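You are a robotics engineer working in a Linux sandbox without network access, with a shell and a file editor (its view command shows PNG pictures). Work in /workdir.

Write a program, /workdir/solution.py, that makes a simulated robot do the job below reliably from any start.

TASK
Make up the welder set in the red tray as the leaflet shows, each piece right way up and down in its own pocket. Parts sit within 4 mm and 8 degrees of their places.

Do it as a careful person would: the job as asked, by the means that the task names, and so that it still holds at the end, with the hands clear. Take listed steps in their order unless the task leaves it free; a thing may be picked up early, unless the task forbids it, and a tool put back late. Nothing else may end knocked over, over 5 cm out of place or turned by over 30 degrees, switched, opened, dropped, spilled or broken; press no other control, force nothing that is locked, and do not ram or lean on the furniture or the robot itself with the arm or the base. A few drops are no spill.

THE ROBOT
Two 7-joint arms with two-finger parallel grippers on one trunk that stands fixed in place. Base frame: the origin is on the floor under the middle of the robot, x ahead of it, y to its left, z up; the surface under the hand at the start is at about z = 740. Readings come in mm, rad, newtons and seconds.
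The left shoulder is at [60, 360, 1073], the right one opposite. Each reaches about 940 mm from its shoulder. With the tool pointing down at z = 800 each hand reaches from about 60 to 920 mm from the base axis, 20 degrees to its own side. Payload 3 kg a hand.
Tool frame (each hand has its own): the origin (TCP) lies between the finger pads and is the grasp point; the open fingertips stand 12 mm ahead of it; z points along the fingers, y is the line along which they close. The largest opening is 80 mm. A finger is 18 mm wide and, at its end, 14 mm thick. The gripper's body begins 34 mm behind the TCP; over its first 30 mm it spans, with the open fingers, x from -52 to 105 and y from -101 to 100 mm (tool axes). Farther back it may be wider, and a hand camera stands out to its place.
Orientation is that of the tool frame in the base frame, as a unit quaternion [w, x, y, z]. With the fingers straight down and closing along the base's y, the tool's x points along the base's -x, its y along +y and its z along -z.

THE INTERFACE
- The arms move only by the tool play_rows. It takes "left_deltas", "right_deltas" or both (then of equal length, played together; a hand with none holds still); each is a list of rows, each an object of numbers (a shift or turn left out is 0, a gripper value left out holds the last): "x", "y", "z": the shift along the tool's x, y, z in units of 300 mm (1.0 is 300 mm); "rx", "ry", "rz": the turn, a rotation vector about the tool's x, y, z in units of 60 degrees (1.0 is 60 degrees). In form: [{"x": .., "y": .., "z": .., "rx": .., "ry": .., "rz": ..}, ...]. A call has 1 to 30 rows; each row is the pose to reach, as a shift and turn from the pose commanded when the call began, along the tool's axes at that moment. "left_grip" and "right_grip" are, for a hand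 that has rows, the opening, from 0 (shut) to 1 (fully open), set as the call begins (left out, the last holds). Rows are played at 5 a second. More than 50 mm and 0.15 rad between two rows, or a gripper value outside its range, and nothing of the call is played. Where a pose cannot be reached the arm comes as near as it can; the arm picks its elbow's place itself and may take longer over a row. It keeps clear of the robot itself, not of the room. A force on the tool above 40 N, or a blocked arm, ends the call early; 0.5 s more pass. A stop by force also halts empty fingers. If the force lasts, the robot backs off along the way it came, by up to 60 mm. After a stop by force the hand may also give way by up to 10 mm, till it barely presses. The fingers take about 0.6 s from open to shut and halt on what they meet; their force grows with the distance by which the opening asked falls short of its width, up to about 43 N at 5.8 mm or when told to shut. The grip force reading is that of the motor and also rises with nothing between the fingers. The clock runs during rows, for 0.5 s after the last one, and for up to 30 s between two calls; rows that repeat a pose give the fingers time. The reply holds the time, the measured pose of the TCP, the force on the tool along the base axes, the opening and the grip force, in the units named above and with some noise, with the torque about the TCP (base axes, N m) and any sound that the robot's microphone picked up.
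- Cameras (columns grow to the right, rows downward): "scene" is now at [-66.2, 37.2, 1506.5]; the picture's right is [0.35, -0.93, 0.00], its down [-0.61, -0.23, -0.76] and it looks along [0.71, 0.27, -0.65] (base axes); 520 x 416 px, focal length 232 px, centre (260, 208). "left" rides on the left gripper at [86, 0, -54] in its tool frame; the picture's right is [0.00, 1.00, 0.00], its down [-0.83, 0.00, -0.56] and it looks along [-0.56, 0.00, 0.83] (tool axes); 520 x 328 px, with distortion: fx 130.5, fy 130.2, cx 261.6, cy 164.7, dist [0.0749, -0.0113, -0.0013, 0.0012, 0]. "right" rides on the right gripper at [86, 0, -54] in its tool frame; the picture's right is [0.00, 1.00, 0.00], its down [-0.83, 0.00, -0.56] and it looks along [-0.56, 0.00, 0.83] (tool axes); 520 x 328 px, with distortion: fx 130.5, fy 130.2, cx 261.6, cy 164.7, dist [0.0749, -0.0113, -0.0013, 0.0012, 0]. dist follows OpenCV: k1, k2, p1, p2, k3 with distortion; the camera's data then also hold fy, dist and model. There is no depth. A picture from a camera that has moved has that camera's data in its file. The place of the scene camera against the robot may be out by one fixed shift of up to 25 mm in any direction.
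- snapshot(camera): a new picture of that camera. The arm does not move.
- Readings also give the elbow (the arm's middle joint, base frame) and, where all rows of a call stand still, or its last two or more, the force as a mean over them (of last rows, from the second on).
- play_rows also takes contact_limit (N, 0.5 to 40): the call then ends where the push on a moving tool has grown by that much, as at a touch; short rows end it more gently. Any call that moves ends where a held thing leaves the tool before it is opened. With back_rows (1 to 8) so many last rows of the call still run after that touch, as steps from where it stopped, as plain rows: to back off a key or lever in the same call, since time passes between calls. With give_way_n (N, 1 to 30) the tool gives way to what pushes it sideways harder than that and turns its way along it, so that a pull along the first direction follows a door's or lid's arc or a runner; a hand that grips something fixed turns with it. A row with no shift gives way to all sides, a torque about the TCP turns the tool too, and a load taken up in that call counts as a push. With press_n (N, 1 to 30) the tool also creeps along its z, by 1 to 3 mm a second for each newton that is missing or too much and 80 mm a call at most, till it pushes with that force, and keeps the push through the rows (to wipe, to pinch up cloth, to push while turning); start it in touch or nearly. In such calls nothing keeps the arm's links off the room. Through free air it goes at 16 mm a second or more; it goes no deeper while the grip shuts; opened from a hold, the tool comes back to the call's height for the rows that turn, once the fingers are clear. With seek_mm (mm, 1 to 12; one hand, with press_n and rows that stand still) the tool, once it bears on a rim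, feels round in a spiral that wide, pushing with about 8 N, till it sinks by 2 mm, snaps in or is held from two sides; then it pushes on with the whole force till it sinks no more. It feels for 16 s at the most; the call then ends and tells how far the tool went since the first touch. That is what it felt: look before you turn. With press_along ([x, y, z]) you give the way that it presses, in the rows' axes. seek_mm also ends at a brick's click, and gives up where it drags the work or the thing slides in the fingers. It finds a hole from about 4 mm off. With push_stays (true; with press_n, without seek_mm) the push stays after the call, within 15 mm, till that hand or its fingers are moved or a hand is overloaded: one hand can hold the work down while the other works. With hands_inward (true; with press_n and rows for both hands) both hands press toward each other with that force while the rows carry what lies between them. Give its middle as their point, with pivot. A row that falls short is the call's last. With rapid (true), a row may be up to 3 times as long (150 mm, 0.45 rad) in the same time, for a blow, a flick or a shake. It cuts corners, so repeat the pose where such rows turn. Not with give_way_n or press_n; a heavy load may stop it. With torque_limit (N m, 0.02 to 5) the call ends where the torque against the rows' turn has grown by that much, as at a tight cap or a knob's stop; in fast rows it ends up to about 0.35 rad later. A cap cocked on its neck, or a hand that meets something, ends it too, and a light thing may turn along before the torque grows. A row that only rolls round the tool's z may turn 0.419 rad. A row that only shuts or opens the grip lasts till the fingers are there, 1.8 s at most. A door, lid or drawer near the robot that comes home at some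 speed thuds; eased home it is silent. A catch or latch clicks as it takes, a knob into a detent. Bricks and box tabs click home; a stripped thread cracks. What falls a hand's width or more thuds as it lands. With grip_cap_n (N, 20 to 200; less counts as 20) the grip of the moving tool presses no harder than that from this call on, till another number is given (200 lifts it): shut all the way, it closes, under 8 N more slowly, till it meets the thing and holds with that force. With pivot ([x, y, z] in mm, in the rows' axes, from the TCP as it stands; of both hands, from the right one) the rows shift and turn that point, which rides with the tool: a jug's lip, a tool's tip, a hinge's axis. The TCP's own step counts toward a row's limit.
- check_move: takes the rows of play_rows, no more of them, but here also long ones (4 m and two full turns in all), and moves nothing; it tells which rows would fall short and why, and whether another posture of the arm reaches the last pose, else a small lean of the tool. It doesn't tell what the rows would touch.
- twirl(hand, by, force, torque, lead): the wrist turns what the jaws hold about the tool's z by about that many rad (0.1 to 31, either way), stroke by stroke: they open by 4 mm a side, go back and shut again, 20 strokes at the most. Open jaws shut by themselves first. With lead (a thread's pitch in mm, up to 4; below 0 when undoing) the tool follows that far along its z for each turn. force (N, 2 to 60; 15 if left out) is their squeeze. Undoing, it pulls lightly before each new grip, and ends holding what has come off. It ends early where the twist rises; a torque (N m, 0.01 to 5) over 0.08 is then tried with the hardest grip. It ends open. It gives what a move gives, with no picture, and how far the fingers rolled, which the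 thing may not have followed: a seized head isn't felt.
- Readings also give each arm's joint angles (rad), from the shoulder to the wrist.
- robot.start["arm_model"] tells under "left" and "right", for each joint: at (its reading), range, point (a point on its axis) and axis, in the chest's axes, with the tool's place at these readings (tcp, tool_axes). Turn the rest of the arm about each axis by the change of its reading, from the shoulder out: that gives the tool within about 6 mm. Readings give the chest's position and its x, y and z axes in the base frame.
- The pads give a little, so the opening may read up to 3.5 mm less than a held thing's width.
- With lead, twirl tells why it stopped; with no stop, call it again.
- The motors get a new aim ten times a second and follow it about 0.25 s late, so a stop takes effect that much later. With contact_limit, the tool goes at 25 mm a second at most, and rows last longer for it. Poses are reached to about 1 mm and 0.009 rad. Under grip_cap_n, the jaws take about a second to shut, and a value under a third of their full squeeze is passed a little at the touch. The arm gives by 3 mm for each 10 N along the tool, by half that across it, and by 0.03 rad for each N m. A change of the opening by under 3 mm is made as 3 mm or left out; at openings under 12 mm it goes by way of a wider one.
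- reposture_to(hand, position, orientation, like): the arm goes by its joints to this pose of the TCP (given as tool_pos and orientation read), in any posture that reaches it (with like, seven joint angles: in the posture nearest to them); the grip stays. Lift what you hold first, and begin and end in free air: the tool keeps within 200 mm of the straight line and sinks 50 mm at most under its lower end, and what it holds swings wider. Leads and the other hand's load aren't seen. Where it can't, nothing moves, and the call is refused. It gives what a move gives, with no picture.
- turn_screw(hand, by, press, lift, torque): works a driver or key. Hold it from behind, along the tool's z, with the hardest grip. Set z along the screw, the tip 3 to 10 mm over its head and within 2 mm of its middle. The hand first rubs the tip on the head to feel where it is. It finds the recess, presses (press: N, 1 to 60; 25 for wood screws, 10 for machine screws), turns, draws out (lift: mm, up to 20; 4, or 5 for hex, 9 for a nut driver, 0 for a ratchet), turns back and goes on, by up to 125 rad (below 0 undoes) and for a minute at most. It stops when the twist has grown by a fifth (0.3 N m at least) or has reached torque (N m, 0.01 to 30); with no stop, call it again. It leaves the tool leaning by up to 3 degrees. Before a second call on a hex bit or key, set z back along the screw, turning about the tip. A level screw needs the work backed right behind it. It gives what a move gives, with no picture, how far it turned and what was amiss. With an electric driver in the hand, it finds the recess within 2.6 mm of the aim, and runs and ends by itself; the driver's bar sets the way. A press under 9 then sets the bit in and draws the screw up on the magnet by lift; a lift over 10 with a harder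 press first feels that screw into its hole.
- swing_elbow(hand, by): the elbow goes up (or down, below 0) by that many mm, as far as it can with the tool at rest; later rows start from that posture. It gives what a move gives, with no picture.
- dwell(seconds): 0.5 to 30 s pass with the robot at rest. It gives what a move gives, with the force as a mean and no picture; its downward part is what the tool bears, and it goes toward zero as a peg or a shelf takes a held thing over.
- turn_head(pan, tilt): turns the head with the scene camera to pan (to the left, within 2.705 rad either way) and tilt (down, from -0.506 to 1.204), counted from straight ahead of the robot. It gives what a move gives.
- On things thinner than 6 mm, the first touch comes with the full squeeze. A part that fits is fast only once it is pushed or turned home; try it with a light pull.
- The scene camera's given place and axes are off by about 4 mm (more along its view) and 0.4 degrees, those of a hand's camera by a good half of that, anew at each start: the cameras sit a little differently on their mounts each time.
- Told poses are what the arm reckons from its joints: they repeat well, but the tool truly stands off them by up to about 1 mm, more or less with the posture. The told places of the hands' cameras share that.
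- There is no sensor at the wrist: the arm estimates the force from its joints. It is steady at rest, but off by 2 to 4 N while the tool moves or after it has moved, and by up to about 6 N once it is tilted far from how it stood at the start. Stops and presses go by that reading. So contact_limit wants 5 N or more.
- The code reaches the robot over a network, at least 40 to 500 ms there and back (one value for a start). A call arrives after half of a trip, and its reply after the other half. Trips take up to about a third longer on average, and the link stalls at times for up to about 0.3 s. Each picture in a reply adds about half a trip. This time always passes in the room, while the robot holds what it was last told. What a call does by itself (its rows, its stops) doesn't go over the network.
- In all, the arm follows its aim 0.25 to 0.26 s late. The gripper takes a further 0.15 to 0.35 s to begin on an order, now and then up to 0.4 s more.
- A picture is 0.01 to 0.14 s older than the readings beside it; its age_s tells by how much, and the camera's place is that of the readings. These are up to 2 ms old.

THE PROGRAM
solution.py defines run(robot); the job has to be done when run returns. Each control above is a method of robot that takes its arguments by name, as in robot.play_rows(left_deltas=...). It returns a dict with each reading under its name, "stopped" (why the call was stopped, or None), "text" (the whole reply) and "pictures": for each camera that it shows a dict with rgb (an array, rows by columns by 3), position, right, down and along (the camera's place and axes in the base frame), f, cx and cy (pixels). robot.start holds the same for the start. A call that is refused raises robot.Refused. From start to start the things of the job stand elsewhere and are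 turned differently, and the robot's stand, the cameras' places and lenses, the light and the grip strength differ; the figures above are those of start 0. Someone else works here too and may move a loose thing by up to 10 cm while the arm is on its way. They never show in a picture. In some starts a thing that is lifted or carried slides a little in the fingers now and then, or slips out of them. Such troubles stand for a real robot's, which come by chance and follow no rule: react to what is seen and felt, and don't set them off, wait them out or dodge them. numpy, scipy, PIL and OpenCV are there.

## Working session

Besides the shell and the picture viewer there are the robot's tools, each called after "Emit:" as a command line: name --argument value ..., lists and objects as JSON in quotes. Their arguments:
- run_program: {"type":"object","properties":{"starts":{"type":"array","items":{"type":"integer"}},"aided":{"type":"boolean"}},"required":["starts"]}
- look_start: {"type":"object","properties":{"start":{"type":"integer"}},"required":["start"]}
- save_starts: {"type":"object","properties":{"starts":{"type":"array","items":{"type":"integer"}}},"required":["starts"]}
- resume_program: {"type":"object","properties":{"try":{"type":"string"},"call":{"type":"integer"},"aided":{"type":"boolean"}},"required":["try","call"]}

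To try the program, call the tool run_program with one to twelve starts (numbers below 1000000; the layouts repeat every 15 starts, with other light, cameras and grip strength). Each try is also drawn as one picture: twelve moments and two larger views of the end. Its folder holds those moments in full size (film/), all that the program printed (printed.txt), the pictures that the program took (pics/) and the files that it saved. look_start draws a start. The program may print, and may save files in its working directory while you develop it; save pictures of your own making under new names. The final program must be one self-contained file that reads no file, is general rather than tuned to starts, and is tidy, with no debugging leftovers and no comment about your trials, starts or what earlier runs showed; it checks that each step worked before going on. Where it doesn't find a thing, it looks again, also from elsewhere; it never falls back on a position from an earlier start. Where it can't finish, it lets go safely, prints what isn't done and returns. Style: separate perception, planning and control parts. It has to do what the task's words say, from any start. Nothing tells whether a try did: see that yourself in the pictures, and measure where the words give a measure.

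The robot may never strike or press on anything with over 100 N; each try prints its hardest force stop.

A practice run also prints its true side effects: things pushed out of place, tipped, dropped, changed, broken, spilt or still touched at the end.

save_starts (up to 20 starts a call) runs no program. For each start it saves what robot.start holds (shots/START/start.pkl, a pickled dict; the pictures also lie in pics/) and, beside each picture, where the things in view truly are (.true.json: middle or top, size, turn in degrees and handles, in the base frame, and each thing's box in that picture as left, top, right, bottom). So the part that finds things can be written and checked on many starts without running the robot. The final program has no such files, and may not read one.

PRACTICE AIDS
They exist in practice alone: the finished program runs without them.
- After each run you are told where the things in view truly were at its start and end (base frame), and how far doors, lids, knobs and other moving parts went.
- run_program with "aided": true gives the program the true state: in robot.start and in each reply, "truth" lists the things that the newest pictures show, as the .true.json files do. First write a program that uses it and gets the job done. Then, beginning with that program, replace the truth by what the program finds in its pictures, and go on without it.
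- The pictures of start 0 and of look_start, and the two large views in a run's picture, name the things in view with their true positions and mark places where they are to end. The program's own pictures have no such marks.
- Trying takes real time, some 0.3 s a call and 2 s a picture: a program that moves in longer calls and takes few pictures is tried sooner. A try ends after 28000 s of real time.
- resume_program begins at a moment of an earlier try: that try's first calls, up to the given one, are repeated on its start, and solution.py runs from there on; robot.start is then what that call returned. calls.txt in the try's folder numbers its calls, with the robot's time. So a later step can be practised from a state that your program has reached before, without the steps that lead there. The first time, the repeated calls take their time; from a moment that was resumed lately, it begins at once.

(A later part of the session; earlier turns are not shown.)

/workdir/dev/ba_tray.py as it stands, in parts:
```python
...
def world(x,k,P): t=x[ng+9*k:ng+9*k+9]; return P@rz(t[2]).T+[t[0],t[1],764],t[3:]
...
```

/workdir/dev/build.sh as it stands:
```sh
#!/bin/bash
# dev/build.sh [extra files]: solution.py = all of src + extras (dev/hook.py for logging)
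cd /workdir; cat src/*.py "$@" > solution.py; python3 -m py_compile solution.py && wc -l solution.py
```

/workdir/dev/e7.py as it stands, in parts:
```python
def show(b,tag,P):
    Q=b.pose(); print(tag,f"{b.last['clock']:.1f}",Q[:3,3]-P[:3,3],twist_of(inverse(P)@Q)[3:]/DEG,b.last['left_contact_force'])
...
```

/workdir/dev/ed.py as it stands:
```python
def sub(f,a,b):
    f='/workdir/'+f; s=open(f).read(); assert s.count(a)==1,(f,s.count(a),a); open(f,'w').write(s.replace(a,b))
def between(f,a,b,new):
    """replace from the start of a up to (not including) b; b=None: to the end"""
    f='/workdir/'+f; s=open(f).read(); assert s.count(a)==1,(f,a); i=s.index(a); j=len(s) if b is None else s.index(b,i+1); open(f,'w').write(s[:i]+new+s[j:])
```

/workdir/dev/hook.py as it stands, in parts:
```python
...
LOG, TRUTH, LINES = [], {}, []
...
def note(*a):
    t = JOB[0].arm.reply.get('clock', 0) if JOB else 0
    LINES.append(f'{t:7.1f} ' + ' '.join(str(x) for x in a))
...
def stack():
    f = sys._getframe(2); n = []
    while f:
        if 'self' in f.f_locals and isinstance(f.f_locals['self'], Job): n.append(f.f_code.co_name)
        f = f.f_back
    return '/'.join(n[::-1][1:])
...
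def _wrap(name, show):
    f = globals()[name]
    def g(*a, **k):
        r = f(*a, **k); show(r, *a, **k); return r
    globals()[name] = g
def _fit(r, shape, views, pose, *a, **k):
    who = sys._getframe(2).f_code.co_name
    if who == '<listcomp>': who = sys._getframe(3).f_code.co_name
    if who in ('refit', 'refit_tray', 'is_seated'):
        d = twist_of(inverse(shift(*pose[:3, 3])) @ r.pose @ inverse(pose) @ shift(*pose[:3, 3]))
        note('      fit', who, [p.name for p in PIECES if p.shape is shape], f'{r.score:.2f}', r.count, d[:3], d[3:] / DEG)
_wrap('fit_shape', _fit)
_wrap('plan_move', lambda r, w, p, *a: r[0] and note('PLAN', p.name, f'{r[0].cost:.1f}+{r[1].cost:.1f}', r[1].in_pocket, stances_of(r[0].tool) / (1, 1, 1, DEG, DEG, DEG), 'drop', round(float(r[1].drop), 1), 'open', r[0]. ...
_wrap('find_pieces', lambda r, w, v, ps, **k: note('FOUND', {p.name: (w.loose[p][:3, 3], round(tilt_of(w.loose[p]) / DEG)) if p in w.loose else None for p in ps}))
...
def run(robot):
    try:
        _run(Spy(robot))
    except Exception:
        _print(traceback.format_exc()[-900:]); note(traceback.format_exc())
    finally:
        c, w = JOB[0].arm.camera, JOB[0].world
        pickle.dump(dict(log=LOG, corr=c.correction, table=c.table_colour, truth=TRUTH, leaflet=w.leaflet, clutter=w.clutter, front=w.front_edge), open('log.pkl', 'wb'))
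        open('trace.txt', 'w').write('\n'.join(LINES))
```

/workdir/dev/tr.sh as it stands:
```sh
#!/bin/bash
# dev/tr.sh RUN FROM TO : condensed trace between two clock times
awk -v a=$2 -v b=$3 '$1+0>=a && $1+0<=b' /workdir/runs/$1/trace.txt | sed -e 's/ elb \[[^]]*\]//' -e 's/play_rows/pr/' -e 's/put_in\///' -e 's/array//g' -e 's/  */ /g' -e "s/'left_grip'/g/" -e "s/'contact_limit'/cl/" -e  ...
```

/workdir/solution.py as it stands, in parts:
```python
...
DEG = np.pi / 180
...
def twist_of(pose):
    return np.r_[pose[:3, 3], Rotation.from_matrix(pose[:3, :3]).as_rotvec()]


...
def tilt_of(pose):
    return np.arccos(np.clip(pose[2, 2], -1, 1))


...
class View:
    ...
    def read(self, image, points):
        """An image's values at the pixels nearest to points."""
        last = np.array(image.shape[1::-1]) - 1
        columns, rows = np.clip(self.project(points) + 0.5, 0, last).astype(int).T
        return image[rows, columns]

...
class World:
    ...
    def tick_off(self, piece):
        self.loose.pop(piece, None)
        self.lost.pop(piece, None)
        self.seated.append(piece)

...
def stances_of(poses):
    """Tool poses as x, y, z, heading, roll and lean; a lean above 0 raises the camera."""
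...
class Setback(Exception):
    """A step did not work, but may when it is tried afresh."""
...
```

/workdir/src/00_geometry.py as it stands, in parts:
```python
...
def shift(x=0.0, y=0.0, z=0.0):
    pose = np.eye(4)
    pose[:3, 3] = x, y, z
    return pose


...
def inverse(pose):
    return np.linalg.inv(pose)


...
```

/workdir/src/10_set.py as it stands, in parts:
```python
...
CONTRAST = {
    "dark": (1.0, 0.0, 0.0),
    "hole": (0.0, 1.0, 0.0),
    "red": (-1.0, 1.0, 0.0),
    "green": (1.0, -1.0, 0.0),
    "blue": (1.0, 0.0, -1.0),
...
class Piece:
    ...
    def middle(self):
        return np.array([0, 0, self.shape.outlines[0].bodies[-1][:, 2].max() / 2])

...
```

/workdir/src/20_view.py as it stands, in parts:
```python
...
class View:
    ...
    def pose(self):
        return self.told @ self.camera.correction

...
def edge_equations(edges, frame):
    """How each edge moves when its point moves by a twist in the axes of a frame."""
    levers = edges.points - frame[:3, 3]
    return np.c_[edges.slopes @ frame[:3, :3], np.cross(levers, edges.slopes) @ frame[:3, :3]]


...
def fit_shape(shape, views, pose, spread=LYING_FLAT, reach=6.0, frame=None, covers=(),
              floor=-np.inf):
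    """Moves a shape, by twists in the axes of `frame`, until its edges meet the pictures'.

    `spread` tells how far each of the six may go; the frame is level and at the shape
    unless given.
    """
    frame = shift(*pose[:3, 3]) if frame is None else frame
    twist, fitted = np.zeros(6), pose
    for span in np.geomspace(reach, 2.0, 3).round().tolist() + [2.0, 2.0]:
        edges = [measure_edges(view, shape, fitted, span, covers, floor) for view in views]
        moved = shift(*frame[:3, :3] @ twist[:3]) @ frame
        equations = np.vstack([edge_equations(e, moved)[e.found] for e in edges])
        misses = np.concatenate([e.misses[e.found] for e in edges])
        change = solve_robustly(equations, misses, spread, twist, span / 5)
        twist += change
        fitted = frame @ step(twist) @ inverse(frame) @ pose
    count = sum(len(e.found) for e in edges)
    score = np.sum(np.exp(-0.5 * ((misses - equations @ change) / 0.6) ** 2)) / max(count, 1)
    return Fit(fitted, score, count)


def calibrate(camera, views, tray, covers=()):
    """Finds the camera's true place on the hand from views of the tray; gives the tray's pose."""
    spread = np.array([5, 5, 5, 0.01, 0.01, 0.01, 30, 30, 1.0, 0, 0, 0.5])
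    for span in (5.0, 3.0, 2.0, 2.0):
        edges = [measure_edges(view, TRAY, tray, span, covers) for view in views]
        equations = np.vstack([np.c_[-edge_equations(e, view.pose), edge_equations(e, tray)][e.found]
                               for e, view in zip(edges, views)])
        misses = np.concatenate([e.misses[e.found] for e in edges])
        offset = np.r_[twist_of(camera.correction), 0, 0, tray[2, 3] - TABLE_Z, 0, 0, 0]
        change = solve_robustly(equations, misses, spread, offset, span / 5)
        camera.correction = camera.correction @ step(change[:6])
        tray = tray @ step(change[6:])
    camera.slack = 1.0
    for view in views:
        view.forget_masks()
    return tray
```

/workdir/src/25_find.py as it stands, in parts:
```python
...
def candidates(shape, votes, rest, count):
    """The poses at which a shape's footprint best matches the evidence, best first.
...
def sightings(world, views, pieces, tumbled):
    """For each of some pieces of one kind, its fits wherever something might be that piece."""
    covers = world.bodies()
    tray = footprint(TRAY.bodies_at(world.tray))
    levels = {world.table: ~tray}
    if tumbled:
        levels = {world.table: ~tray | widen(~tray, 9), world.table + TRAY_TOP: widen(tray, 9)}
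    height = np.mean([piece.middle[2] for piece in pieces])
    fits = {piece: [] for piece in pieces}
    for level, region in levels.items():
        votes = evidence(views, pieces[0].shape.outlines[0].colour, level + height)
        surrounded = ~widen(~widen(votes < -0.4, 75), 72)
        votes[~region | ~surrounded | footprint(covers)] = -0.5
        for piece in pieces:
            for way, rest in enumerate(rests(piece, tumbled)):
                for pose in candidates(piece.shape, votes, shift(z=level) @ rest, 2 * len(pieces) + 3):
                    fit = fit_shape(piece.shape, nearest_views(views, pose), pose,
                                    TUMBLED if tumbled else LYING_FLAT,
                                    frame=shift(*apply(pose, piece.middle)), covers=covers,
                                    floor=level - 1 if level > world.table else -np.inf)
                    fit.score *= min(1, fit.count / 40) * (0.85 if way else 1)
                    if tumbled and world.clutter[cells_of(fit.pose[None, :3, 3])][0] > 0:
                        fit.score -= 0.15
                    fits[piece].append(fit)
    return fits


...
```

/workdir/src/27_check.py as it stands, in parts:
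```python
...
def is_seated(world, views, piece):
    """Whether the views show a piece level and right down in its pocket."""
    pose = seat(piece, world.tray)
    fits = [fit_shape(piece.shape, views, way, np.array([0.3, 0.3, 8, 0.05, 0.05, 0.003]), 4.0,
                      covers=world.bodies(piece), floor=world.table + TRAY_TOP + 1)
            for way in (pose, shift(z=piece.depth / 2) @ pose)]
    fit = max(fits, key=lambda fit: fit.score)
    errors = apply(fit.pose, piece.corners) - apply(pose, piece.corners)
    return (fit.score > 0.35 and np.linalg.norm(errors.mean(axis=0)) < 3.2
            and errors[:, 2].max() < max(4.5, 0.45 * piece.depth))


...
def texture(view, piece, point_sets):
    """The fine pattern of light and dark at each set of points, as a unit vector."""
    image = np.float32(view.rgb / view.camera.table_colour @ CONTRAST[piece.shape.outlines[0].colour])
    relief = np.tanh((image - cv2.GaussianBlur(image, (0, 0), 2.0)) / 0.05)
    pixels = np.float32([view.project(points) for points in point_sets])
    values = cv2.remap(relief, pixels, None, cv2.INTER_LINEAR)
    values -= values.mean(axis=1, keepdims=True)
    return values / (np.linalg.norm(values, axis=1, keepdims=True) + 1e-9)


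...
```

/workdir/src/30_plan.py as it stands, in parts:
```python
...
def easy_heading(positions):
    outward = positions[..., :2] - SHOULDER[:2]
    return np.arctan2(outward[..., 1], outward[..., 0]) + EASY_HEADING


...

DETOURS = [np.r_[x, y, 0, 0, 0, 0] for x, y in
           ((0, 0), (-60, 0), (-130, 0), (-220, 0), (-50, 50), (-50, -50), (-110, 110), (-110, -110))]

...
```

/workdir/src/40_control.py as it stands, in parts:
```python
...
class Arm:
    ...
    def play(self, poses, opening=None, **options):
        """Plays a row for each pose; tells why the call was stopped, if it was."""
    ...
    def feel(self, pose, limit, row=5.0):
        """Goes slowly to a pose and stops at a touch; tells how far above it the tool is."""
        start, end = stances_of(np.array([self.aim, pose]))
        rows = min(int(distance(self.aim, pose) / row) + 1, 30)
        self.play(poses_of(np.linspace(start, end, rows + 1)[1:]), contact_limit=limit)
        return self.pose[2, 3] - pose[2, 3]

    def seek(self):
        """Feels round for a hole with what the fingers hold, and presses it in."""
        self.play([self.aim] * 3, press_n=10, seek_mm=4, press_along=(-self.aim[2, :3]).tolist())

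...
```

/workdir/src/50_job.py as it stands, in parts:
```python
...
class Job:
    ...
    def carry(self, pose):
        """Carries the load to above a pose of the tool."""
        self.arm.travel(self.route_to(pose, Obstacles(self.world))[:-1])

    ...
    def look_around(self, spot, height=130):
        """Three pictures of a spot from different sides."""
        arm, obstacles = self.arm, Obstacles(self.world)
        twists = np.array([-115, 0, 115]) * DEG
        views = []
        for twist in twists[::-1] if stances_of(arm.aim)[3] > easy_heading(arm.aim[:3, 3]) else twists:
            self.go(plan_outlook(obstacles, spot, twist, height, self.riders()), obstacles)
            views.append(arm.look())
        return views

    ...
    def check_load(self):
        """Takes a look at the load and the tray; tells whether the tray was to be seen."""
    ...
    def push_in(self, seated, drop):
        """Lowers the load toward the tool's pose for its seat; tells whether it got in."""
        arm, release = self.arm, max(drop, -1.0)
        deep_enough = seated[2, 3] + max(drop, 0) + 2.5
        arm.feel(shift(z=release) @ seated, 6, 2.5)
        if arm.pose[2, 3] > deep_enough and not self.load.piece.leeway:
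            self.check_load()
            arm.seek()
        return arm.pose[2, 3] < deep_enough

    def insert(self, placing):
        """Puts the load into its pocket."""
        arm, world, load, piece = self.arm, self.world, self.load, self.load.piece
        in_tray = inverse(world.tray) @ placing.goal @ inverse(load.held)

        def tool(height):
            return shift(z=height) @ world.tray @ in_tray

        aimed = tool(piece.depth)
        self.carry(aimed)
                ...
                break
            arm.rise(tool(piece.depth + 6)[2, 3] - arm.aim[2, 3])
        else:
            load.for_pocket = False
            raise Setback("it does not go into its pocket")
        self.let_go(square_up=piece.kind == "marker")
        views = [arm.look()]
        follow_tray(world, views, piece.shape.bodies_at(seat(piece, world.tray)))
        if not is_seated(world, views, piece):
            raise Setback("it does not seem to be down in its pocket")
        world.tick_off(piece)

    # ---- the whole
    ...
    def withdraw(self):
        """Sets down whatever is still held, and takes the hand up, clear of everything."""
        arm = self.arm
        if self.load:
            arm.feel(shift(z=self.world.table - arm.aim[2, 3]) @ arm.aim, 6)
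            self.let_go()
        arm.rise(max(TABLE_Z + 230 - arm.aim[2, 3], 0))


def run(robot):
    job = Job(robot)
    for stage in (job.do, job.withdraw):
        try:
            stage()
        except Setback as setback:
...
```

```bash
cd /workdir; cat > /tmp/e.py <<'EOF'
exec(open('/workdir/dev/ed.py').read())
sub('src/27_check.py','''    return (fit.score > 0.35 and np.linalg.norm(errors.mean(axis=0)) < 3.2
            and errors[:, 2].max() < max(4.5, 0.45 * piece.depth))''','''    x, y, z = errors.mean(axis=0)
    return (fit.score > 0.35 and np.hypot(x, y) < 3 and -4.5 < z < 3
            and errors[:, 2].max() < max(4.0, 0.4 * piece.depth))''')
sub('src/50_job.py','''        if not is_seated(world, views, piece):
            raise Setback("it does not seem to be down in its pocket")
        world.tick_off(piece)
''','''        if is_seated(world, views, piece):
            world.tick_off(piece)
''')
sub('src/50_job.py','''        """Puts the load into its pocket."""''','''        """Puts the load into its pocket; it counts as lost until it is seen to be seated."""''')
sub('dev/hook.py',"('refit', 'refit_tray', 'is_seated')","('refit', 'follow_tray', 'is_seated')")
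sub('dev/hook.py',"""_wrap('plan_move', lambda r, w, p, *a: r[0] and note('PLAN', p.name, f'{r[0].cost:.1f}+{r[1].cost:.1f}', r[1].in_pocket, stances_of(r[0].tool) / (1, 1, 1, DEG, DEG, DEG), 'drop', round(float(r[1].drop), 1), 'open', r[0].opening))""",
"""_wrap('plan_taking', lambda r, w, p, *a: r[0] and note('PLAN', p.name, f'{r[0].cost:.1f}', r[1], stances_of(r[0].tool) / (1, 1, 1, DEG, DEG, DEG), 'open', r[0].opening))
_wrap('slide_between', lambda r, *a: r is not None and note('SLIDE', twist_of(r) / (1, 1, 1, DEG, DEG, DEG)))
def _method(name, show):
    f = getattr(Job, name)
    def g(s, *a, **k):
        show(s, *a, **k); return f(s, *a, **k)
    setattr(Job, name, g)
_method('insert', lambda s, p: note('INSERT drop', round(float(p.drop), 1), 'cost', round(float(p.cost), 1)))
_method('set_down', lambda s, p: note('SETDOWN', p.goal[:3, 3], 'tilt', round(tilt_of(p.goal) / DEG), 'drop', round(float(p.drop), 1)))
_method('search', lambda s, p: note('SEARCH', p.name, s.world.lost[p]))""")
sub('dev/hook.py',"if f.f_code" if False else "        if 'self' in f.f_locals and isinstance(f.f_locals['self'], Job): n.append(f.f_code.co_name)","        if 'self' in f.f_locals and isinstance(f.f_locals['self'], Job) and f.f_code.co_name not in ('advance', 'put_down'): n.append(f.f_code.co_name)")
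sub('dev/hook.py',"dict(log=LOG, corr=c.correction,","dict(log=LOG, mount=c.mount, corr=c.correction,")
EOF
python3 /tmp/e.py; dev/build.sh dev/hook.py; python3 -m pyflakes solution.py 2>/dev/null | head; awk 'length>100{print FILENAME": "FNR": "length}' src/*.py
```

```text
1801 solution.py
src/20_view.py: 278: 101
src/25_find.py: 206: 103
src/27_check.py: 74: 102
src/30_plan.py: 131: 102
src/50_job.py: 61: 103
```

Emit:
run_program --starts '[16,19,27,29]' --aided true

```text
start 16: the program ran to its end; ended at 417 s after 262 calls; force stops 0; side effects: none; picture: runs/014_start16/film.png
truly, at the start (base frame, mm): moulded set tray middle [627.0, 384.0, 752.0], turned -88.0 degrees; twenty millimetre socket die middle [385.0, 115.0, 754.0], turned -64.0 degrees; twenty millimetre spigot die middle [682.0, 157.0, 755.0], turned 177.0 degrees; twenty-five millimetre socket die middle [414.0, 505.0, 755.0], turned -95.0 degrees; twenty-five millimetre spigot die middle [753.0, 109.0, 756.0], turned -71.0 degrees; thirty-two millimetre socket die middle [425.0, 326.0, 756.0], turned -114.0 degrees; thirty-two millimetre spigot die middle [594.0, 94.0, 757.0], turned 169.0 degrees; forty millimetre socket die middle [380.0, 241.0, 758.0], turned -68.0 degrees; forty millimetre spigot die middle [879.0, 110.0, 759.0], turned -114.0 degrees; tested pipe welder middle [615.0, 663.0, 768.0], turned 1.0 degrees; welder stand middle [627.0, 820.0, 759.0], turned -165.0 degrees; wax marker middle [454.0, 884.0, 748.0], turned 71.0 degrees; round tape measure middle [315.0, 543.0, 751.0], turned -56.0 degrees; ceramic spacer middle [552.0, -45.0, 752.0], turned -90.0 degrees; short spacer middle [605.0, -30.0, 747.0], turned -90.0 degrees; cartridge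 heater middle [675.0, -94.0, 776.0], turned -90.0 degrees
truly, at the end (base frame, mm): moulded set tray middle [627.0, 384.0, 752.0], turned -88.0 degrees; twenty millimetre socket die middle [596.0, 517.0, 766.0], turned -60.0 degrees; twenty millimetre spigot die middle [535.0, 515.0, 769.0], turned 175.0 degrees; twenty-five millimetre socket die middle [598.0, 464.0, 767.0], turned -93.0 degrees; twenty-five millimetre spigot die middle [537.0, 462.0, 770.0], turned -72.0 degrees; thirty-two millimetre socket die middle [599.0, 401.0, 768.0], turned -112.0 degrees; thirty-two millimetre spigot die middle [539.0, 400.0, 771.0], turned 169.0 degrees; forty millimetre socket die middle [601.0, 331.0, 770.0], turned -65.0 degrees; forty millimetre spigot die middle [543.0, 330.0, 773.0], turned -102.0 degrees; tested pipe welder middle [686.0, 387.0, 776.0], turned -88.0 degrees; welder stand middle [569.0, 271.0, 769.0], turned -88.0 degrees; wax marker middle [569.0, 234.0, 765.0], turned 92.0 degrees; round tape measure middle [651.0, 494.0, 765.0], turned -50.0 degrees; leaflet middle [878.0, 426.0, 873.0], turned -89.0 degrees; mounting flange middle [515.0, -605.0, 747.0], turned -90.0 degrees
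184 20 mm spigot die: it has slid in the fingers.
269 40 mm spigot die: it has slid in the fingers.
417 The welder set is made up.

start 19: the program ran to its end; ended at 530 s after 269 calls; force stops 0; side effects: none; picture: runs/014_start19/film.png
truly, at the start (base frame, mm): moulded set tray middle [604.0, 359.0, 752.0], turned -100.0 degrees; twenty millimetre socket die middle [806.0, 93.0, 754.0], turned 45.0 degrees; twenty millimetre spigot die middle [402.0, 218.0, 755.0], turned 157.0 degrees; twenty-five millimetre socket die middle [402.0, 61.0, 755.0], turned -16.0 degrees; twenty-five millimetre spigot die middle [744.0, 56.0, 756.0], turned 166.0 degrees; thirty-two millimetre socket die middle [590.0, 92.0, 756.0], turned 147.0 degrees; thirty-two millimetre spigot die middle [585.0, -3.0, 757.0], turned -139.0 degrees; forty millimetre socket die middle [305.0, 344.0, 758.0], turned 45.0 degrees; forty millimetre spigot die middle [496.0, 52.0, 759.0], turned -121.0 degrees; tested pipe welder middle [543.0, 628.0, 768.0], turned 2.0 degrees; welder stand middle [645.0, 780.0, 759.0], turned -69.0 degrees; wax marker middle [680.0, 857.0, 748.0], turned 96.0 degrees; round tape measure middle [487.0, 841.0, 751.0], turned 87.0 degrees; short spacer middle [605.0, -80.0, 747.0], turned -90.0 degrees; short spacer middle [657.0, -80.0, 747.0], turned -90.0 degrees; ceramic spacer middle [552.0, -95.0, 752.0], turned -90.0 degrees
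truly, at the end (base frame, mm): moulded set tray middle [600.0, 358.0, 752.0], turned -100.0 degrees; twenty millimetre socket die middle [598.0, 495.0, 766.0], turned 63.0 degrees; twenty millimetre spigot die middle [538.0, 506.0, 769.0], turned 158.0 degrees; twenty-five millimetre socket die middle [588.0, 442.0, 767.0], turned -14.0 degrees; twenty-five millimetre spigot die middle [528.0, 452.0, 770.0], turned 171.0 degrees; thirty-two millimetre socket die middle [577.0, 380.0, 768.0], turned 151.0 degrees; thirty-two millimetre spigot die middle [517.0, 392.0, 771.0], turned -145.0 degrees; forty millimetre socket die middle [564.0, 312.0, 770.0], turned 74.0 degrees; forty millimetre spigot die middle [505.0, 323.0, 773.0], turned -125.0 degrees; tested pipe welder middle [658.0, 346.0, 776.0], turned -99.0 degrees; welder stand middle [519.0, 259.0, 769.0], turned -100.0 degrees; wax marker middle [512.0, 223.0, 765.0], turned 80.0 degrees; round tape measure middle [647.0, 459.0, 765.0], turned 83.0 degrees; leaflet middle [870.0, 385.0, 873.0], turned -90.0 degrees; mounting flange middle [515.0, -655.0, 747.0], turned -90.0 degrees; heat shield middle [510.0, -225.0, 747.0], turned -90.0 degrees
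530 The welder set is made up.

start 27: the program ran to its end; ended at 793 s after 440 calls; force stops 0; side effects: none; picture: runs/014_start27/film.png
truly, at the start (base frame, mm): moulded set tray middle [620.0, 366.0, 752.0], turned -93.0 degrees; twenty millimetre socket die middle [806.0, 70.0, 754.0], turned -109.0 degrees; twenty millimetre spigot die middle [423.0, 186.0, 755.0], turned 167.0 degrees; twenty-five millimetre socket die middle [452.0, 16.0, 755.0], turned -80.0 degrees; twenty-five millimetre spigot die middle [694.0, 2.0, 756.0], turned 69.0 degrees; thirty-two millimetre socket die middle [316.0, 279.0, 756.0], turned -125.0 degrees; thirty-two millimetre spigot die middle [481.0, 156.0, 757.0], turned 11.0 degrees; forty millimetre socket die middle [702.0, 112.0, 758.0], turned 46.0 degrees; forty millimetre spigot die middle [597.0, 104.0, 759.0], turned 41.0 degrees; tested pipe welder middle [599.0, 640.0, 768.0], turned 1.0 degrees; welder stand middle [672.0, 866.0, 759.0], turned -93.0 degrees; wax marker middle [774.0, 798.0, 748.0], turned -147.0 degrees; round tape measure middle [607.0, 788.0, 751.0], turned 32.0 degrees; ceramic spacer middle [552.0, -95.0, 752.0], turned -90.0 degrees; ceramic spacer middle [500.0, -95.0, 752.0], turned -90.0 degrees; short spacer middle [605.0, -80.0, 747.0], turned -90.0 degrees
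truly, at the end (base frame, mm): moulded set tray middle [620.0, 366.0, 752.0], turned -93.0 degrees; twenty millimetre socket die middle [601.0, 501.0, 766.0], turned -93.0 degrees; twenty millimetre spigot die middle [541.0, 505.0, 769.0], turned 169.0 degrees; twenty-five millimetre socket die middle [598.0, 447.0, 767.0], turned -80.0 degrees; twenty-five millimetre spigot die middle [537.0, 450.0, 770.0], turned 119.0 degrees; thirty-two millimetre socket die middle [594.0, 385.0, 768.0], turned -156.0 degrees; thirty-two millimetre spigot die middle [535.0, 388.0, 771.0], turned 15.0 degrees; forty millimetre socket die middle [589.0, 316.0, 770.0], turned 56.0 degrees; forty millimetre spigot die middle [531.0, 319.0, 773.0], turned 34.0 degrees; tested pipe welder middle [679.0, 362.0, 776.0], turned -93.0 degrees; welder stand middle [551.0, 258.0, 769.0], turned -94.0 degrees; wax marker middle [549.0, 220.0, 765.0], turned 87.0 degrees; round tape measure middle [654.0, 472.0, 765.0], turned 12.0 degrees; leaflet middle [874.0, 380.0, 873.0], turned -91.0 degrees; mounting flange middle [515.0, -655.0, 747.0], turned -90.0 degrees; heat shield middle [510.0, -225.0, 747.0], turned -90.0 degrees
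97 20 mm socket die: it slipped out of the fingers.
143 20 mm socket die: it has slid in the fingers.
230 40 mm socket die: it has slid in the fingers.
298 25 mm spigot die: it slipped out of the fingers.
347 32 mm spigot die: it slipped out of the fingers.
431 32 mm spigot die: it slipped out of the fingers.
554 wax marker: it slipped out of the fingers.
636 wax marker: it slipped out of the fingers.
694 welder stand: it slipped out of the fingers.
793 The welder set is made up.

start 29: the program ran to its end; ended at 514 s after 290 calls; force stops 1, the hardest at 40 N; side effects: none; picture: runs/014_start29/film.png
truly, at the start (base frame, mm): moulded set tray middle [577.0, 388.0, 752.0], turned -91.0 degrees; twenty millimetre socket die middle [660.0, 89.0, 754.0], turned 72.0 degrees; twenty millimetre spigot die middle [710.0, 9.0, 755.0], turned 107.0 degrees; twenty-five millimetre socket die middle [585.0, 135.0, 755.0], turned -76.0 degrees; twenty-five millimetre spigot die middle [516.0, 187.0, 756.0], turned 74.0 degrees; thirty-two millimetre socket die middle [809.0, 56.0, 756.0], turned 10.0 degrees; thirty-two millimetre spigot die middle [631.0, 25.0, 757.0], turned 76.0 degrees; forty millimetre socket die middle [328.0, 331.0, 758.0], turned 49.0 degrees; forty millimetre spigot die middle [734.0, 96.0, 759.0], turned -87.0 degrees; tested pipe welder middle [731.0, 684.0, 768.0], turned 177.0 degrees; welder stand middle [827.0, 785.0, 759.0], turned -89.0 degrees; wax marker middle [563.0, 785.0, 748.0], turned 75.0 degrees; round tape measure middle [397.0, 709.0, 751.0], turned 142.0 degrees; ceramic spacer middle [500.0, -95.0, 752.0], turned -90.0 degrees; ceramic spacer middle [552.0, -95.0, 752.0], turned -90.0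 degrees; short spacer middle [605.0, -80.0, 747.0], turned -90.0 degrees
truly, at the end (base frame, mm): moulded set tray middle [577.0, 388.0, 752.0], turned -90.0 degrees; twenty millimetre socket die middle [551.0, 522.0, 766.0], turned 67.0 degrees; twenty millimetre spigot die middle [491.0, 524.0, 769.0], turned 103.0 degrees; twenty-five millimetre socket die middle [550.0, 468.0, 767.0], turned -81.0 degrees; twenty-five millimetre spigot die middle [491.0, 469.0, 770.0], turned 69.0 degrees; thirty-two millimetre socket die middle [550.0, 406.0, 768.0], turned 31.0 degrees; thirty-two millimetre spigot die middle [490.0, 407.0, 771.0], turned 72.0 degrees; forty millimetre socket die middle [549.0, 337.0, 770.0], turned 23.0 degrees; forty millimetre spigot die middle [489.0, 337.0, 773.0], turned -85.0 degrees; tested pipe welder middle [636.0, 387.0, 776.0], turned -90.0 degrees; welder stand middle [514.0, 277.0, 769.0], turned -91.0 degrees; wax marker middle [513.0, 240.0, 765.0], turned 89.0 degrees; round tape measure middle [606.0, 496.0, 765.0], turned 147.0 degrees; leaflet middle [849.0, 372.0, 873.0], turned -84.0 degrees; mounting flange middle [515.0, -655.0, 747.0], turned -90.0 degrees; heat shield middle [510.0, -225.0, 747.0], turned -90.0 degrees
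244 25 mm spigot die: it has slid in the fingers.
483 pipe welder: it has slid in the fingers.
514 The welder set is made up.
```

```bash
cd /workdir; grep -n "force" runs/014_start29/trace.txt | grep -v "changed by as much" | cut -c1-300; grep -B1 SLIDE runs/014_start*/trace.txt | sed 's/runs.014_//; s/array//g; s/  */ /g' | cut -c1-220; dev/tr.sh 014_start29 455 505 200
```

```text
126:  162.7     play_rows 3 {'press_n': 10, 'seek_mm': 4, 'press_along': [-0.2620233258342501, 0.0021345295590127003, 0.9650591797927836]} [549.1 405.6 778.5] [-135.6   -0.1   15. ] F [-1.6, 1.6, -1.4] o 42.6 elb [ 266.  400. 1323.] stopped in row 3 (left hand): the force on the tool passed its limi
start16/trace.txt- 184.0 look 33 put_in/insert/check_load ([535.0, 516.0, 782.0], 175.0, 0, 'in tool', ([ 1. , 0.2, 14. ]))
start16/trace.txt: 184.0 SLIDE [-0. 0. 3.5 0. 0. 0. ]
--
start16/trace.txt- 269.2 look 49 put_in/insert/check_load ([542.0, 330.0, 833.0], -102.0, 0, 'in tool', ([-1. , -0.1, 8.4]))
start16/trace.txt: 269.2 SLIDE [-1.4 -0. 2. 0. 0. 0. ]
--
start27/trace.txt- 142.8 look 17 put_in/insert/check_load ([602.0, 499.0, 802.0], -93.0, 0, 'in tool', ([-3.1, 0.5, 15.8]))
start27/trace.txt: 142.8 SLIDE [-0.7 -0. 3.9 0. 0. 0. ]
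--
start27/trace.txt- 230.3 look 35 put_in/insert/push_in/check_load ([590.0, 315.0, 780.0], 56.0, 3, 'in tool', ([0. , 0.1, 9. ]))
start27/trace.txt: 230.3 SLIDE [ 0. -0. 2. 0. 0. 0.]
--
start29/trace.txt- 244.2 look 38 put_in/insert/check_load ([490.0, 469.0, 798.0], 69.0, 0, 'in tool', ([ 0. , 0.6, 10.8]))
start29/trace.txt: 244.2 SLIDE [-0. -0. 2.5 0. 0. 0. ]
--
start29/trace.txt- 483.2 look 76 put_in/insert/check_load ([636.0, 388.0, 830.0], -90.0, 3, 'in tool', ([-12.6, -34.3, 13.9]))
start29/trace.txt: 483.2 SLIDE [-0. -0. 1. 0. 2. 0.]
 456.1 pr 1 {g: 0.6224999999999999} [513.7 277.9 786.6] [-0.2 -0.2 0.3] F [-1.2, -0.5, 1.0] o 49.8 
 457.4 pr 3 {} [513.4 277.8 830.1] [-0.2 -0.2 0.3] F [-0.7, 1.2, -0.8] o 49.8 
 458.7 look 73 insert ([514.0, 277.0, 769.0], -91.0, 0, 'in tool', ([-1. , -0.6, 61.1]))
 458.7 fit follow_tray [] 0.87 249 [ 0.3 -0.2 0. ] [-0. -0. 0.]
 458.7 fit is_seated ['welder stand'] 0.66 103 [ 0. 0.1 -1.2] [-0.9 -0.2 -0. ]
 458.7 fit is_seated ['welder stand'] 0.66 103 [ 0. 0.1 -8.2] [-0.8 -0.4 -0. ]
 458.7 ===== pipe welder
 458.7 PLAN pipe welder 3.2 True [765. 695.1 780.8 -93.6 -0. -0. ] open 80
 458.7 pr 4 {g: 1.0} [453.7 277.5 830.6] [-0.2 -0.2 0.2] F [0.2, 0.1, -0.8] o 79.8 
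 461.1 pr 20 {g: 1.0} [764.5 694.9 830.2] [-93.2 -0.1 -0.1] F [-0.2, -0.6, 1.1] o 79.8 
 465.8 pr 2 {g: 1.0} [764.8 695.1 827.7] [-93.8 -0. -0. ] F [0.3, 0.1, 1.5] o 79.8 
 466.9 look 74 take/check_piece ([731.0, 684.0, 768.0], 177.0, 0, 'in tool', ([-13.3, -33. , 59.7]))
 466.9 fit refit ['pipe welder'] 0.80 246 [-0.4 0. 0. ] [-0. -0. 0.2]
 466.9 pr 2 {} [764.8 695.1 827.8] [-93.8 -0. -0. ] F [0.4, 0.1, 1.6] o 79.8 
 468.4 pr 10 {cl: 8} [764.7 694.9 780.6] [-93.3 -0. -0. ] F [-1.1, -0.2, -0.4] o 79.8 
 471.1 pr 1 {g: 0.0} [764.7 695.2 780.7] [-93.2 0.2 0. ] F [-2.1, -0.5, 2.4] o 58.2 
 473.2 look 75 take ([731.0, 684.0, 768.0], 177.0, 0, 'in tool', ([-13.1, -33. , 12.6]))
 473.2 fit refit ['pipe welder'] 0.62 222 [-0. 0.2 0. ] [-0. 0. 0.]
 473.2 INSERT drop 0.7 cost 0.7
 473.2 pr 4 {} [764.9 694.7 844.1] [-93.2 0.2 0.1] F [-1.3, 0.0, -5.1] o 58.2 
 475.4 pr 5 {} [714.8 745.4 843.3] [-93.4 0.1 -0.1] F [-0.5, 0.1, -6.1] o 58.2 
 477.3 pr 26 {} [623.6 422.3 844.1] [-0.3 0.3 0.1] F [-1.1, 0.7, -4.4] o 58.2 
 483.2 look 76 insert/check_load ([636.0, 388.0, 830.0], -90.0, 3, 'in tool', ([-12.6, -34.3, 13.9]))
 483.2 SLIDE [-0. -0. 1. 0. 2. 0.]
 483.2 PRINT pipe welder: it has slid in the fingers.
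 483.2 INSERT drop 0.0 cost 0.2
 483.2 pr 2 {} [623.5 421.8 828.2] [ 0.1 0.5 -1.9] F [0.4, -0.4, -4.4] o 58.2 
 485.1 look 77 insert/check_load ([637.0, 388.0, 814.0], -90.0, 1, 'in tool', ([-12.9, -33.9, 14.4]))
 485.1 fit follow_tray [] 0.67 179 [-0.2 -0. 0. ] [ 0. -0. -0.]
 485.1 pr 4 {cl: 8} [623.5 422.3 811.5] [ 0.1 0.5 -1.9] F [-0.9, 0.0, -4.6] o 58.2 
 487.1 look 78 insert/check_load ([637.0, 388.0, 798.0], -90.0, 1, 'in tool', ([-13. , -34.4, 13.7]))
 487.1 fit follow_tray [] 0.76 150 [-0.3 -0.2 0. ] [-0. -0. -0.]
 487.1 pr 2 {} [623.1 422.2 808.5] [-0.5 0.4 -1.9] F [-1.5, 0.5, -5.0] o 58.2 
 488.6 pr 8 {cl: 6} [623.4 421.5 790.2] [-0.5 0.2 -2.1] F [-0.4, 0.8, -3.5] o 58.2 
 491.0 pr 1 {g: 0.8525} [623.5 421.5 790.4] [-0.5 0.2 -2.1] F [-0.3, 0.6, 0.0] o 68.3 
 492.1 pr 3 {} [622.9 421. 835.7] [-0.2 0.2 -2.1] F [0.4, 1.2, 0.3] o 68.3 
 493.4 look 79 insert ([636.0, 387.0, 776.0], -90.0, 0, 'in tool', ([-11.1, -34.2, 60. ]))
 493.4 fit follow_tray [] 0.87 116 [0.6 0.1 0. ] [-0. -0. 0.]
 493.4 fit is_seated ['pipe welder'] 0.84 153 [-0. -0.3 0. ] [ 0.1 -0.2 -0. ]
 493.4 fit is_seated ['pipe welder'] 0.84 153 [-0. -0.3 -8. ] [ 0. -0.2 -0. ]
 493.4 pr 16 {g: 1.0} [576.7 388.5 869.8] [68.1 0.2 -0.1] F [-0.1, 0.4, 1.1] o 80.1 
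 498.0 look 80 inspect/look_around ([636.0, 387.0, 776.0], -90.0, 0, 'in tool', ([-20.5, -55.9, 93.7]))
 498.0 pr 25 {g: 1.0} [577.3 388.3 870.2] [-46.8 0. 0.3] F [-0.1, -0.1, 0.7] o 80.1 
 504.3 look 81 inspect/look_around ([636.0, 387.0, 776.0], -90.0, 0, 'in tool', ([-41.6, 41.9, 94. ]))
 504.3 pr 25 {g: 1.0} [576.8 388.8 869.8] [-161.8 -0.1 0.1] F [0.7, 1.1, -0.4] o 80.1 
```

```bash
cd /workdir; dev/tr.sh 014_start29 125 175 330; grep -h "seek_mm" runs/014_start*/trace.txt | sed 's/.press_along[^}]*}//; s/ elb \[[^]]*\]//; s/  */ /g' | cut -c1-330
```

```text
 126.0 look 17 insert/check_load ([551.0, 468.0, 799.0], -80.0, 0, 'in tool', ([-0.2, 0.8, 11.3]))
 126.0 fit follow_tray [] 0.86 601 [ 0.1 -0.1 -0. ] [-0. 0. 0.]
 126.0 pr 3 {cl: 8} [549.5 469. 796.4] [-135.4 0.1 -0. ] F [-1.5, 1.3, 0.3] o 36.4 
 127.7 look 18 insert/check_load ([550.0, 468.0, 785.0], -80.0, 0, 'in tool', ([-0.3, 1. , 11.4]))
 127.7 fit follow_tray [] 0.81 545 [ 0.1 0.2 -0. ] [-0. -0. 0.]
 127.7 pr 2 {} [549.7 468.8 793.5] [-135.4 0. 0.1] F [-1.1, 2.0, 0.5] o 36.4 
 129.3 pr 7 {cl: 6} [550.2 469.1 778.2] [-135.4 0. 0.1] F [-1.6, 0.0, -0.1] o 36.4 
 131.3 pr 1 {g: 0.58} [550.2 469. 778.2] [-135.4 0. 0.1] F [-1.5, -0.1, 0.4] o 46.2 
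 132.7 pr 3 {} [549.7 469.4 813.4] [-135.4 0. 0.1] F [-1.1, 0.9, -1.4] o 46.2 
 134.0 look 19 insert ([550.0, 468.0, 767.0], -81.0, 0, 'in tool', ([-0.9, 1.2, 46.4]))
 134.0 fit follow_tray [] 0.90 611 [-0.1 -0.2 0. ] [-0. -0. -0.]
 134.0 fit is_seated ['25 mm socket die'] 0.91 78 [ 0. -0. 0.3] [ 0.9 -0.6 -0. ]
 134.0 fit is_seated ['25 mm socket die'] 0.91 78 [ 0. -0. -5.7] [ 0.9 -0.6 -0. ]
 134.0 ===== 32 mm socket die
 134.0 PLAN 32 mm socket die 2.9 True [ 808.1 56.2 766.1 -157.4 -0. 15. ] open 66
 134.0 pr 2 {} [549.2 468.9 825. ] [-135.4 0. 0.1] F [-0.3, -0.2, -1.0] o 46.2 
 136.0 pr 17 {g: 0.825} [747.7 56.3 826. ] [-157.2 -0.2 14.9] F [-1.3, 0.2, 0.1] o 66.4 
 140.1 pr 4 {g: 0.825} [807.9 55.7 824.9] [-157.2 -0.1 14.8] F [-1.0, 1.0, -0.4] o 66.4 
 141.7 pr 2 {g: 0.825} [808.4 56.5 804.2] [-157.1 -0.1 15. ] F [-1.5, 0.7, 0.6] o 66.4 
 142.8 look 20 take/check_piece ([809.0, 56.0, 756.0], 10.0, 0, 'in tool', ([-12.2, 0.8, 46.6]))
 142.8 fit refit ['32 mm socket die'] 0.79 126 [0.1 0.1 0. ] [ 0. -0. -0.]
 142.8 fit refit ['40 mm socket die'] 0.31 154 [2.5 1.1 0. ] [-0. 0. -0.]
 142.8 fit refit ['20 mm spigot die'] 0.08 61 [-1.8 0.1 0. ] [ 0. -0. -0.]
 142.8 fit refit ['25 mm spigot die'] 0.19 67 [-6.5 -1.5 0. ] [ 0. -0. -0.]
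 142.8 fit refit ['32 mm spigot die'] 0.24 81 [-1.5 -5. 0. ] [-0. -0. 0.]
 142.8 fit refit ['40 mm spigot die'] 0.35 94 [1.7 1.3 0. ] [ 0. -0. -0.]
 142.8 pr 2 {} [808.4 56.5 804.1] [-157.2 -0.1 15. ] F [-1.4, 0.9, 0.4] o 66.4 
 144.2 pr 8 {cl: 8} [808.1 56.8 765.8] [-157.2 -0.2 14.9] F [-1.6, 0.8, 2.1] o 66.4 
 146.6 pr 1 {g: 0.0} [808.2 56.8 766.2] [-157.6 -0.1 15. ] F [-1.3, 1.1, 0.7] o 42.8 
 148.8 look 21 take ([808.0, 56.0, 756.0], 10.0, 0, 'in tool', ([-3.1, 0.7, 9.7]))
 148.8 fit refit ['32 mm socket die'] 0.67 113 [-0. 0.5 0. ] [ 0. -0. -0.]
 148.8 INSERT drop 1.9 cost 1.5
 148.8 pr 4 {} [808.5 56.7 831. ] [-157.5 -0.1 15. ] F [-1.2, 1.3, -1.8] o 42.8 
 150.9 pr 21 {} [548.8 405.9 829.9] [-135.6 -0.2 15.1] F [-1.1, 1.5, -1.6] o 42.8 
 155.8 look 22 insert/check_load ([549.0, 406.0, 820.0], 32.0, 0, 'in tool', ([-2.4, 0.1, 9.6]))
 155.8 fit follow_tray [] 0.92 586 [ 0.5 -0.1 -0. ] [-0. -0. -0.]
 155.8 pr 7 {cl: 8} [549. 405.6 796.3] [-135.6 -0.1 15. ] F [-2.2, 0.4, 0.7] o 42.8 
 158.4 look 23 insert/check_load ([549.0, 406.0, 787.0], 32.0, 0, 'in tool', ([-2.1, -0.3, 9.1]))
 158.4 fit follow_tray [] 0.84 532 [-0.1 -0.2 -0. ] [-0. -0. 0.]
 158.4 pr 2 {} [549. 406. 793.2] [-135.6 -0.2 15.1] F [-1.5, -0.1, 1.0] o 42.8 
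 159.9 pr 6 {cl: 6} [549. 405.7 788.6] [-135.6 -0.1 15.2] F [-0.6, 2.2, -1.5] o 42.8 stopped in row 4 TOUCH; the commanded pose now lies on the row's line, as far along as the tool got
 161.5 dwell 0 {'seconds': 0.5} [549. 405.7 788.6] [-135.6 -0.1 15.2] F [-1.2, 1.8, -1.1] o 42.8 
 162.7 look 24 insert/push_in/check_load ([550.0, 406.0, 779.0], 32.0, 0, 'in tool', ([-1.6, 0.5, 9.5]))
 162.7 fit follow_tray [] 0.81 497 [0.1 0.4 0. ] [-0. -0. 0.]
 162.7 pr 3 {'press_n': 10, 'seek_mm': 4, 'press_along': [-0.2620233258342501, 0.0021345295590127003, 0.9650591797927836]} [549.1 405.6 778.5] [-135.6 -0.1 15. ] F [-1.6, 1.6, -1.4] o 42.6 stopped in row 3 (left hand): the force on the tool passed its limit at 40 N (the readings are from after the stop); the commanded pose is no
 164.8 dwell 0 {'seconds': 0.5} [549.1 405.7 778.4] [-135.6 -0.2 15.1] F [-1.6, 1.5, -1.5] o 42.6 
 165.9 pr 1 {g: 0.6575} [549.1 405.6 778.5] [-135.6 -0.2 15.1] F [-1.6, 1.5, -0.8] o 52.6 
 167.2 pr 3 {} [549. 405.5 816.4] [-135.6 -0.2 15.1] F [-1.3, 0.5, -0.3] o 52.6 
 168.5 look 25 insert ([550.0, 406.0, 768.0], 31.0, 0, 'in tool', ([-11.6, 0.5, 47. ]))
 168.5 fit follow_tray [] 0.88 598 [ 0.4 -0.5 -0. ] [-0. -0. -0.]
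 168.5 fit is_seated ['32 mm socket die'] 0.90 96 [ 0.1 -0.1 0.2] [ 1.1 -0.7 0. ]
 168.5 fit is_seated ['32 mm socket die'] 0.36 107 [-0. 0. 0.7] [-1.6 1.3 0. ]
 168.5 ===== 40 mm socket die
 168.5 PLAN 40 mm socket die 2.8 True [329. 330.4 766.1 -19.6 0. 15. ] open 74
 168.5 pr 2 {} [549.4 405.8 825. ] [-135.6 -0.1 15. ] F [-1.9, 0.6, -1.5] o 52.6 
 170.6 pr 25 {g: 0.925} [328.9 330.3 825.2] [-19.4 0.1 14.8] F [0.3, 0.5, 0.0] o 73.6 
 391.3 play_rows 3 {'press_n': 10, 'seek_mm': 4, [672.3 420. 789.1] [ 2.1 0.2 -1.3] F [-1.8, -0.3, -1.6] o 58.1 stopped in row 3 (left hand): it sank and bears again, or is held from two sides; the commanded pose is now the measured one
 146.4 play_rows 3 {'press_n': 10, 'seek_mm': 4, [591.2 443.5 776.2] [-129.9 -0.2 0.2] F [0.2, 1.4, 2.0] o 36.5 stopped in row 3 (left hand): it sank and bears again, or is held from two sides; the commanded pose is now the measured one
 180.9 play_rows 3 {'press_n': 10, 'seek_mm': 4, [578.8 380.9 777.7] [-114.3 0.4 0.7] F [-2.0, 0.2, 1.1] o 44.0 stopped in row 3 (left hand): it sank and bears again, or is held from two sides; the commanded pose is now the measured one
 256.0 play_rows 3 {'press_n': 10, 'seek_mm': 4, [538.8 505.6 777.2] [-129.4 0.1 0.2] F [-2.0, 0.7, 1.5] o 18.8 stopped in row 3 (left hand): it sank and bears again, or is held from two sides; the commanded pose is now the measured one
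 485.2 play_rows 3 {'press_n': 10, 'seek_mm': 4, [652.4 381.5 785.9] [-8.7 0.3 -0.6] F [-5.4, 1.9, 4.8] o 58.2 
 237.6 play_rows 3 {'press_n': 10, 'seek_mm': 4, [588.6 315.4 779. ] [-139.3 0.2 0.9] F [1.1, -1.5, -1.1] o 50.2 stopped in row 3 (left hand): it sank and bears again, or is held from two sides; the commanded pose is now the measured one
 162.7 play_rows 3 {'press_n': 10, 'seek_mm': 4, [549.1 405.6 778.5] [-135.6 -0.1 15. ] F [-1.6, 1.6, -1.4] o 42.6 stopped in row 3 (left hand): the force on the tool passed its limit at 40 N (the readings are from after the stop); the commanded pose is now the measured one
```

```bash
cd /workdir; cat > /tmp/e.py <<'EOF'
exec(open('/workdir/dev/ed.py').read())
between('src/50_job.py','        arm, release = self.arm, max(drop, -1.0)','    def insert(self, placing):','''        arm = self.arm
        deep_enough = seated[2, 3] + max(drop, 0) + 2.5
        for _ in range(2):
            arm.feel(shift(z=max(drop, -1.0)) @ seated, 6, 2.5)
            if arm.pose[2, 3] < deep_enough:
                return True
        if not self.load.piece.leeway:
            self.check_load()
            arm.seek()
        return arm.pose[2, 3] < deep_enough

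''')
sub('src/20_view.py','''        equations = np.vstack([np.c_[-edge_equations(e, view.pose), edge_equations(e, tray)][e.found]
                               for e, view in zip(edges, views)])''','''        equations = np.vstack([
            np.c_[-edge_equations(e, view.pose), edge_equations(e, tray)][e.found]
            for e, view in zip(edges, views)])''')
sub('src/25_find.py','''                for pose in candidates(piece.shape, votes, shift(z=level) @ rest, 2 * len(pieces) + 3):''','''                for pose in candidates(piece.shape, votes, shift(z=level) @ rest, most):''')
sub('src/25_find.py','''    height = np.mean([piece.middle[2] for piece in pieces])
''','''    height, most = np.mean([piece.middle[2] for piece in pieces]), 2 * len(pieces) + 3
''')
sub('src/27_check.py','''    image = np.float32(view.rgb / view.camera.table_colour @ CONTRAST[piece.shape.outlines[0].colour])
''','''    mix = CONTRAST[piece.shape.outlines[0].colour]
    image = np.float32(view.rgb / view.camera.table_colour @ mix)
''')
sub('src/30_plan.py','''DETOURS = [np.r_[x, y, 0, 0, 0, 0] for x, y in
           ((0, 0), (-60, 0), (-130, 0), (-220, 0), (-50, 50), (-50, -50), (-110, 110), (-110, -110))]''','''DETOURS = [np.r_[x, y, 0, 0, 0, 0] for x, y in (
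    (0, 0), (-60, 0), (-130, 0), (-220, 0), (-50, 50), (-50, -50), (-110, 110), (-110, -110))]''')
sub('src/50_job.py','''        twists = np.array([-115, 0, 115]) * DEG
        views = []
        for twist in twists[::-1] if stances_of(arm.aim)[3] > easy_heading(arm.aim[:3, 3]) else twists:
''','''        side = 1 if stances_of(arm.aim)[3] > easy_heading(arm.aim[:3, 3]) else -1
        views = []
        for twist in np.array([115, 0, -115]) * DEG * side:
''')
EOF
python3 /tmp/e.py
cat > dev/inject.py <<'EOF'


# ---- development only: lets pieces fall on purpose, to exercise the recovery
RNG, DROPPED = [], set()
_insert = Job.insert
def insert(s, placing):
    if not RNG: RNG.append(np.random.default_rng(int(abs(s.arm.robot.start['left_tool_pos'][0] * 1000 + s.arm.robot.start['right_tool_pos'][1] * 10))))
    rng, p, arm = RNG[0], s.load.piece, s.arm
    if p not in DROPPED:
        DROPPED.add(p)
        if rng.random() < CHANCE.get(p.kind, 0.6):
            tool = placing.goal @ inverse(s.load.held)
            back = (arm.aim[:3, 3] - tool[:3, 3]) * (1, 1, 0); far = np.linalg.norm(back); back /= far
            d = min(rng.choice([rng.uniform(8, 30), rng.uniform(30, 170)]), far)
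            s.carry(shift(*back * (d + 15)) @ tool)
            note('INJECT', p.name, 'short by', round(d), 'height', round(float((arm.aim @ s.load.held)[2, 3] - s.world.table)))
            wide, arm.hold = arm.hold + 14, None
            arm.play([shift(*-back * k * 8) @ arm.aim for k in (1, 2, 3)], wide)
            raise Setback('INJECTED drop')
    return _insert(s, placing)
CHANCE = {'welder': 0.5, 'stand': 0.8, 'marker': 0.8}
Job.insert = insert
EOF
dev/build.sh dev/hook.py dev/inject.py; awk 'length>100{print FILENAME": "FNR": "length}' src/*.py
```

```text
1828 solution.py
```

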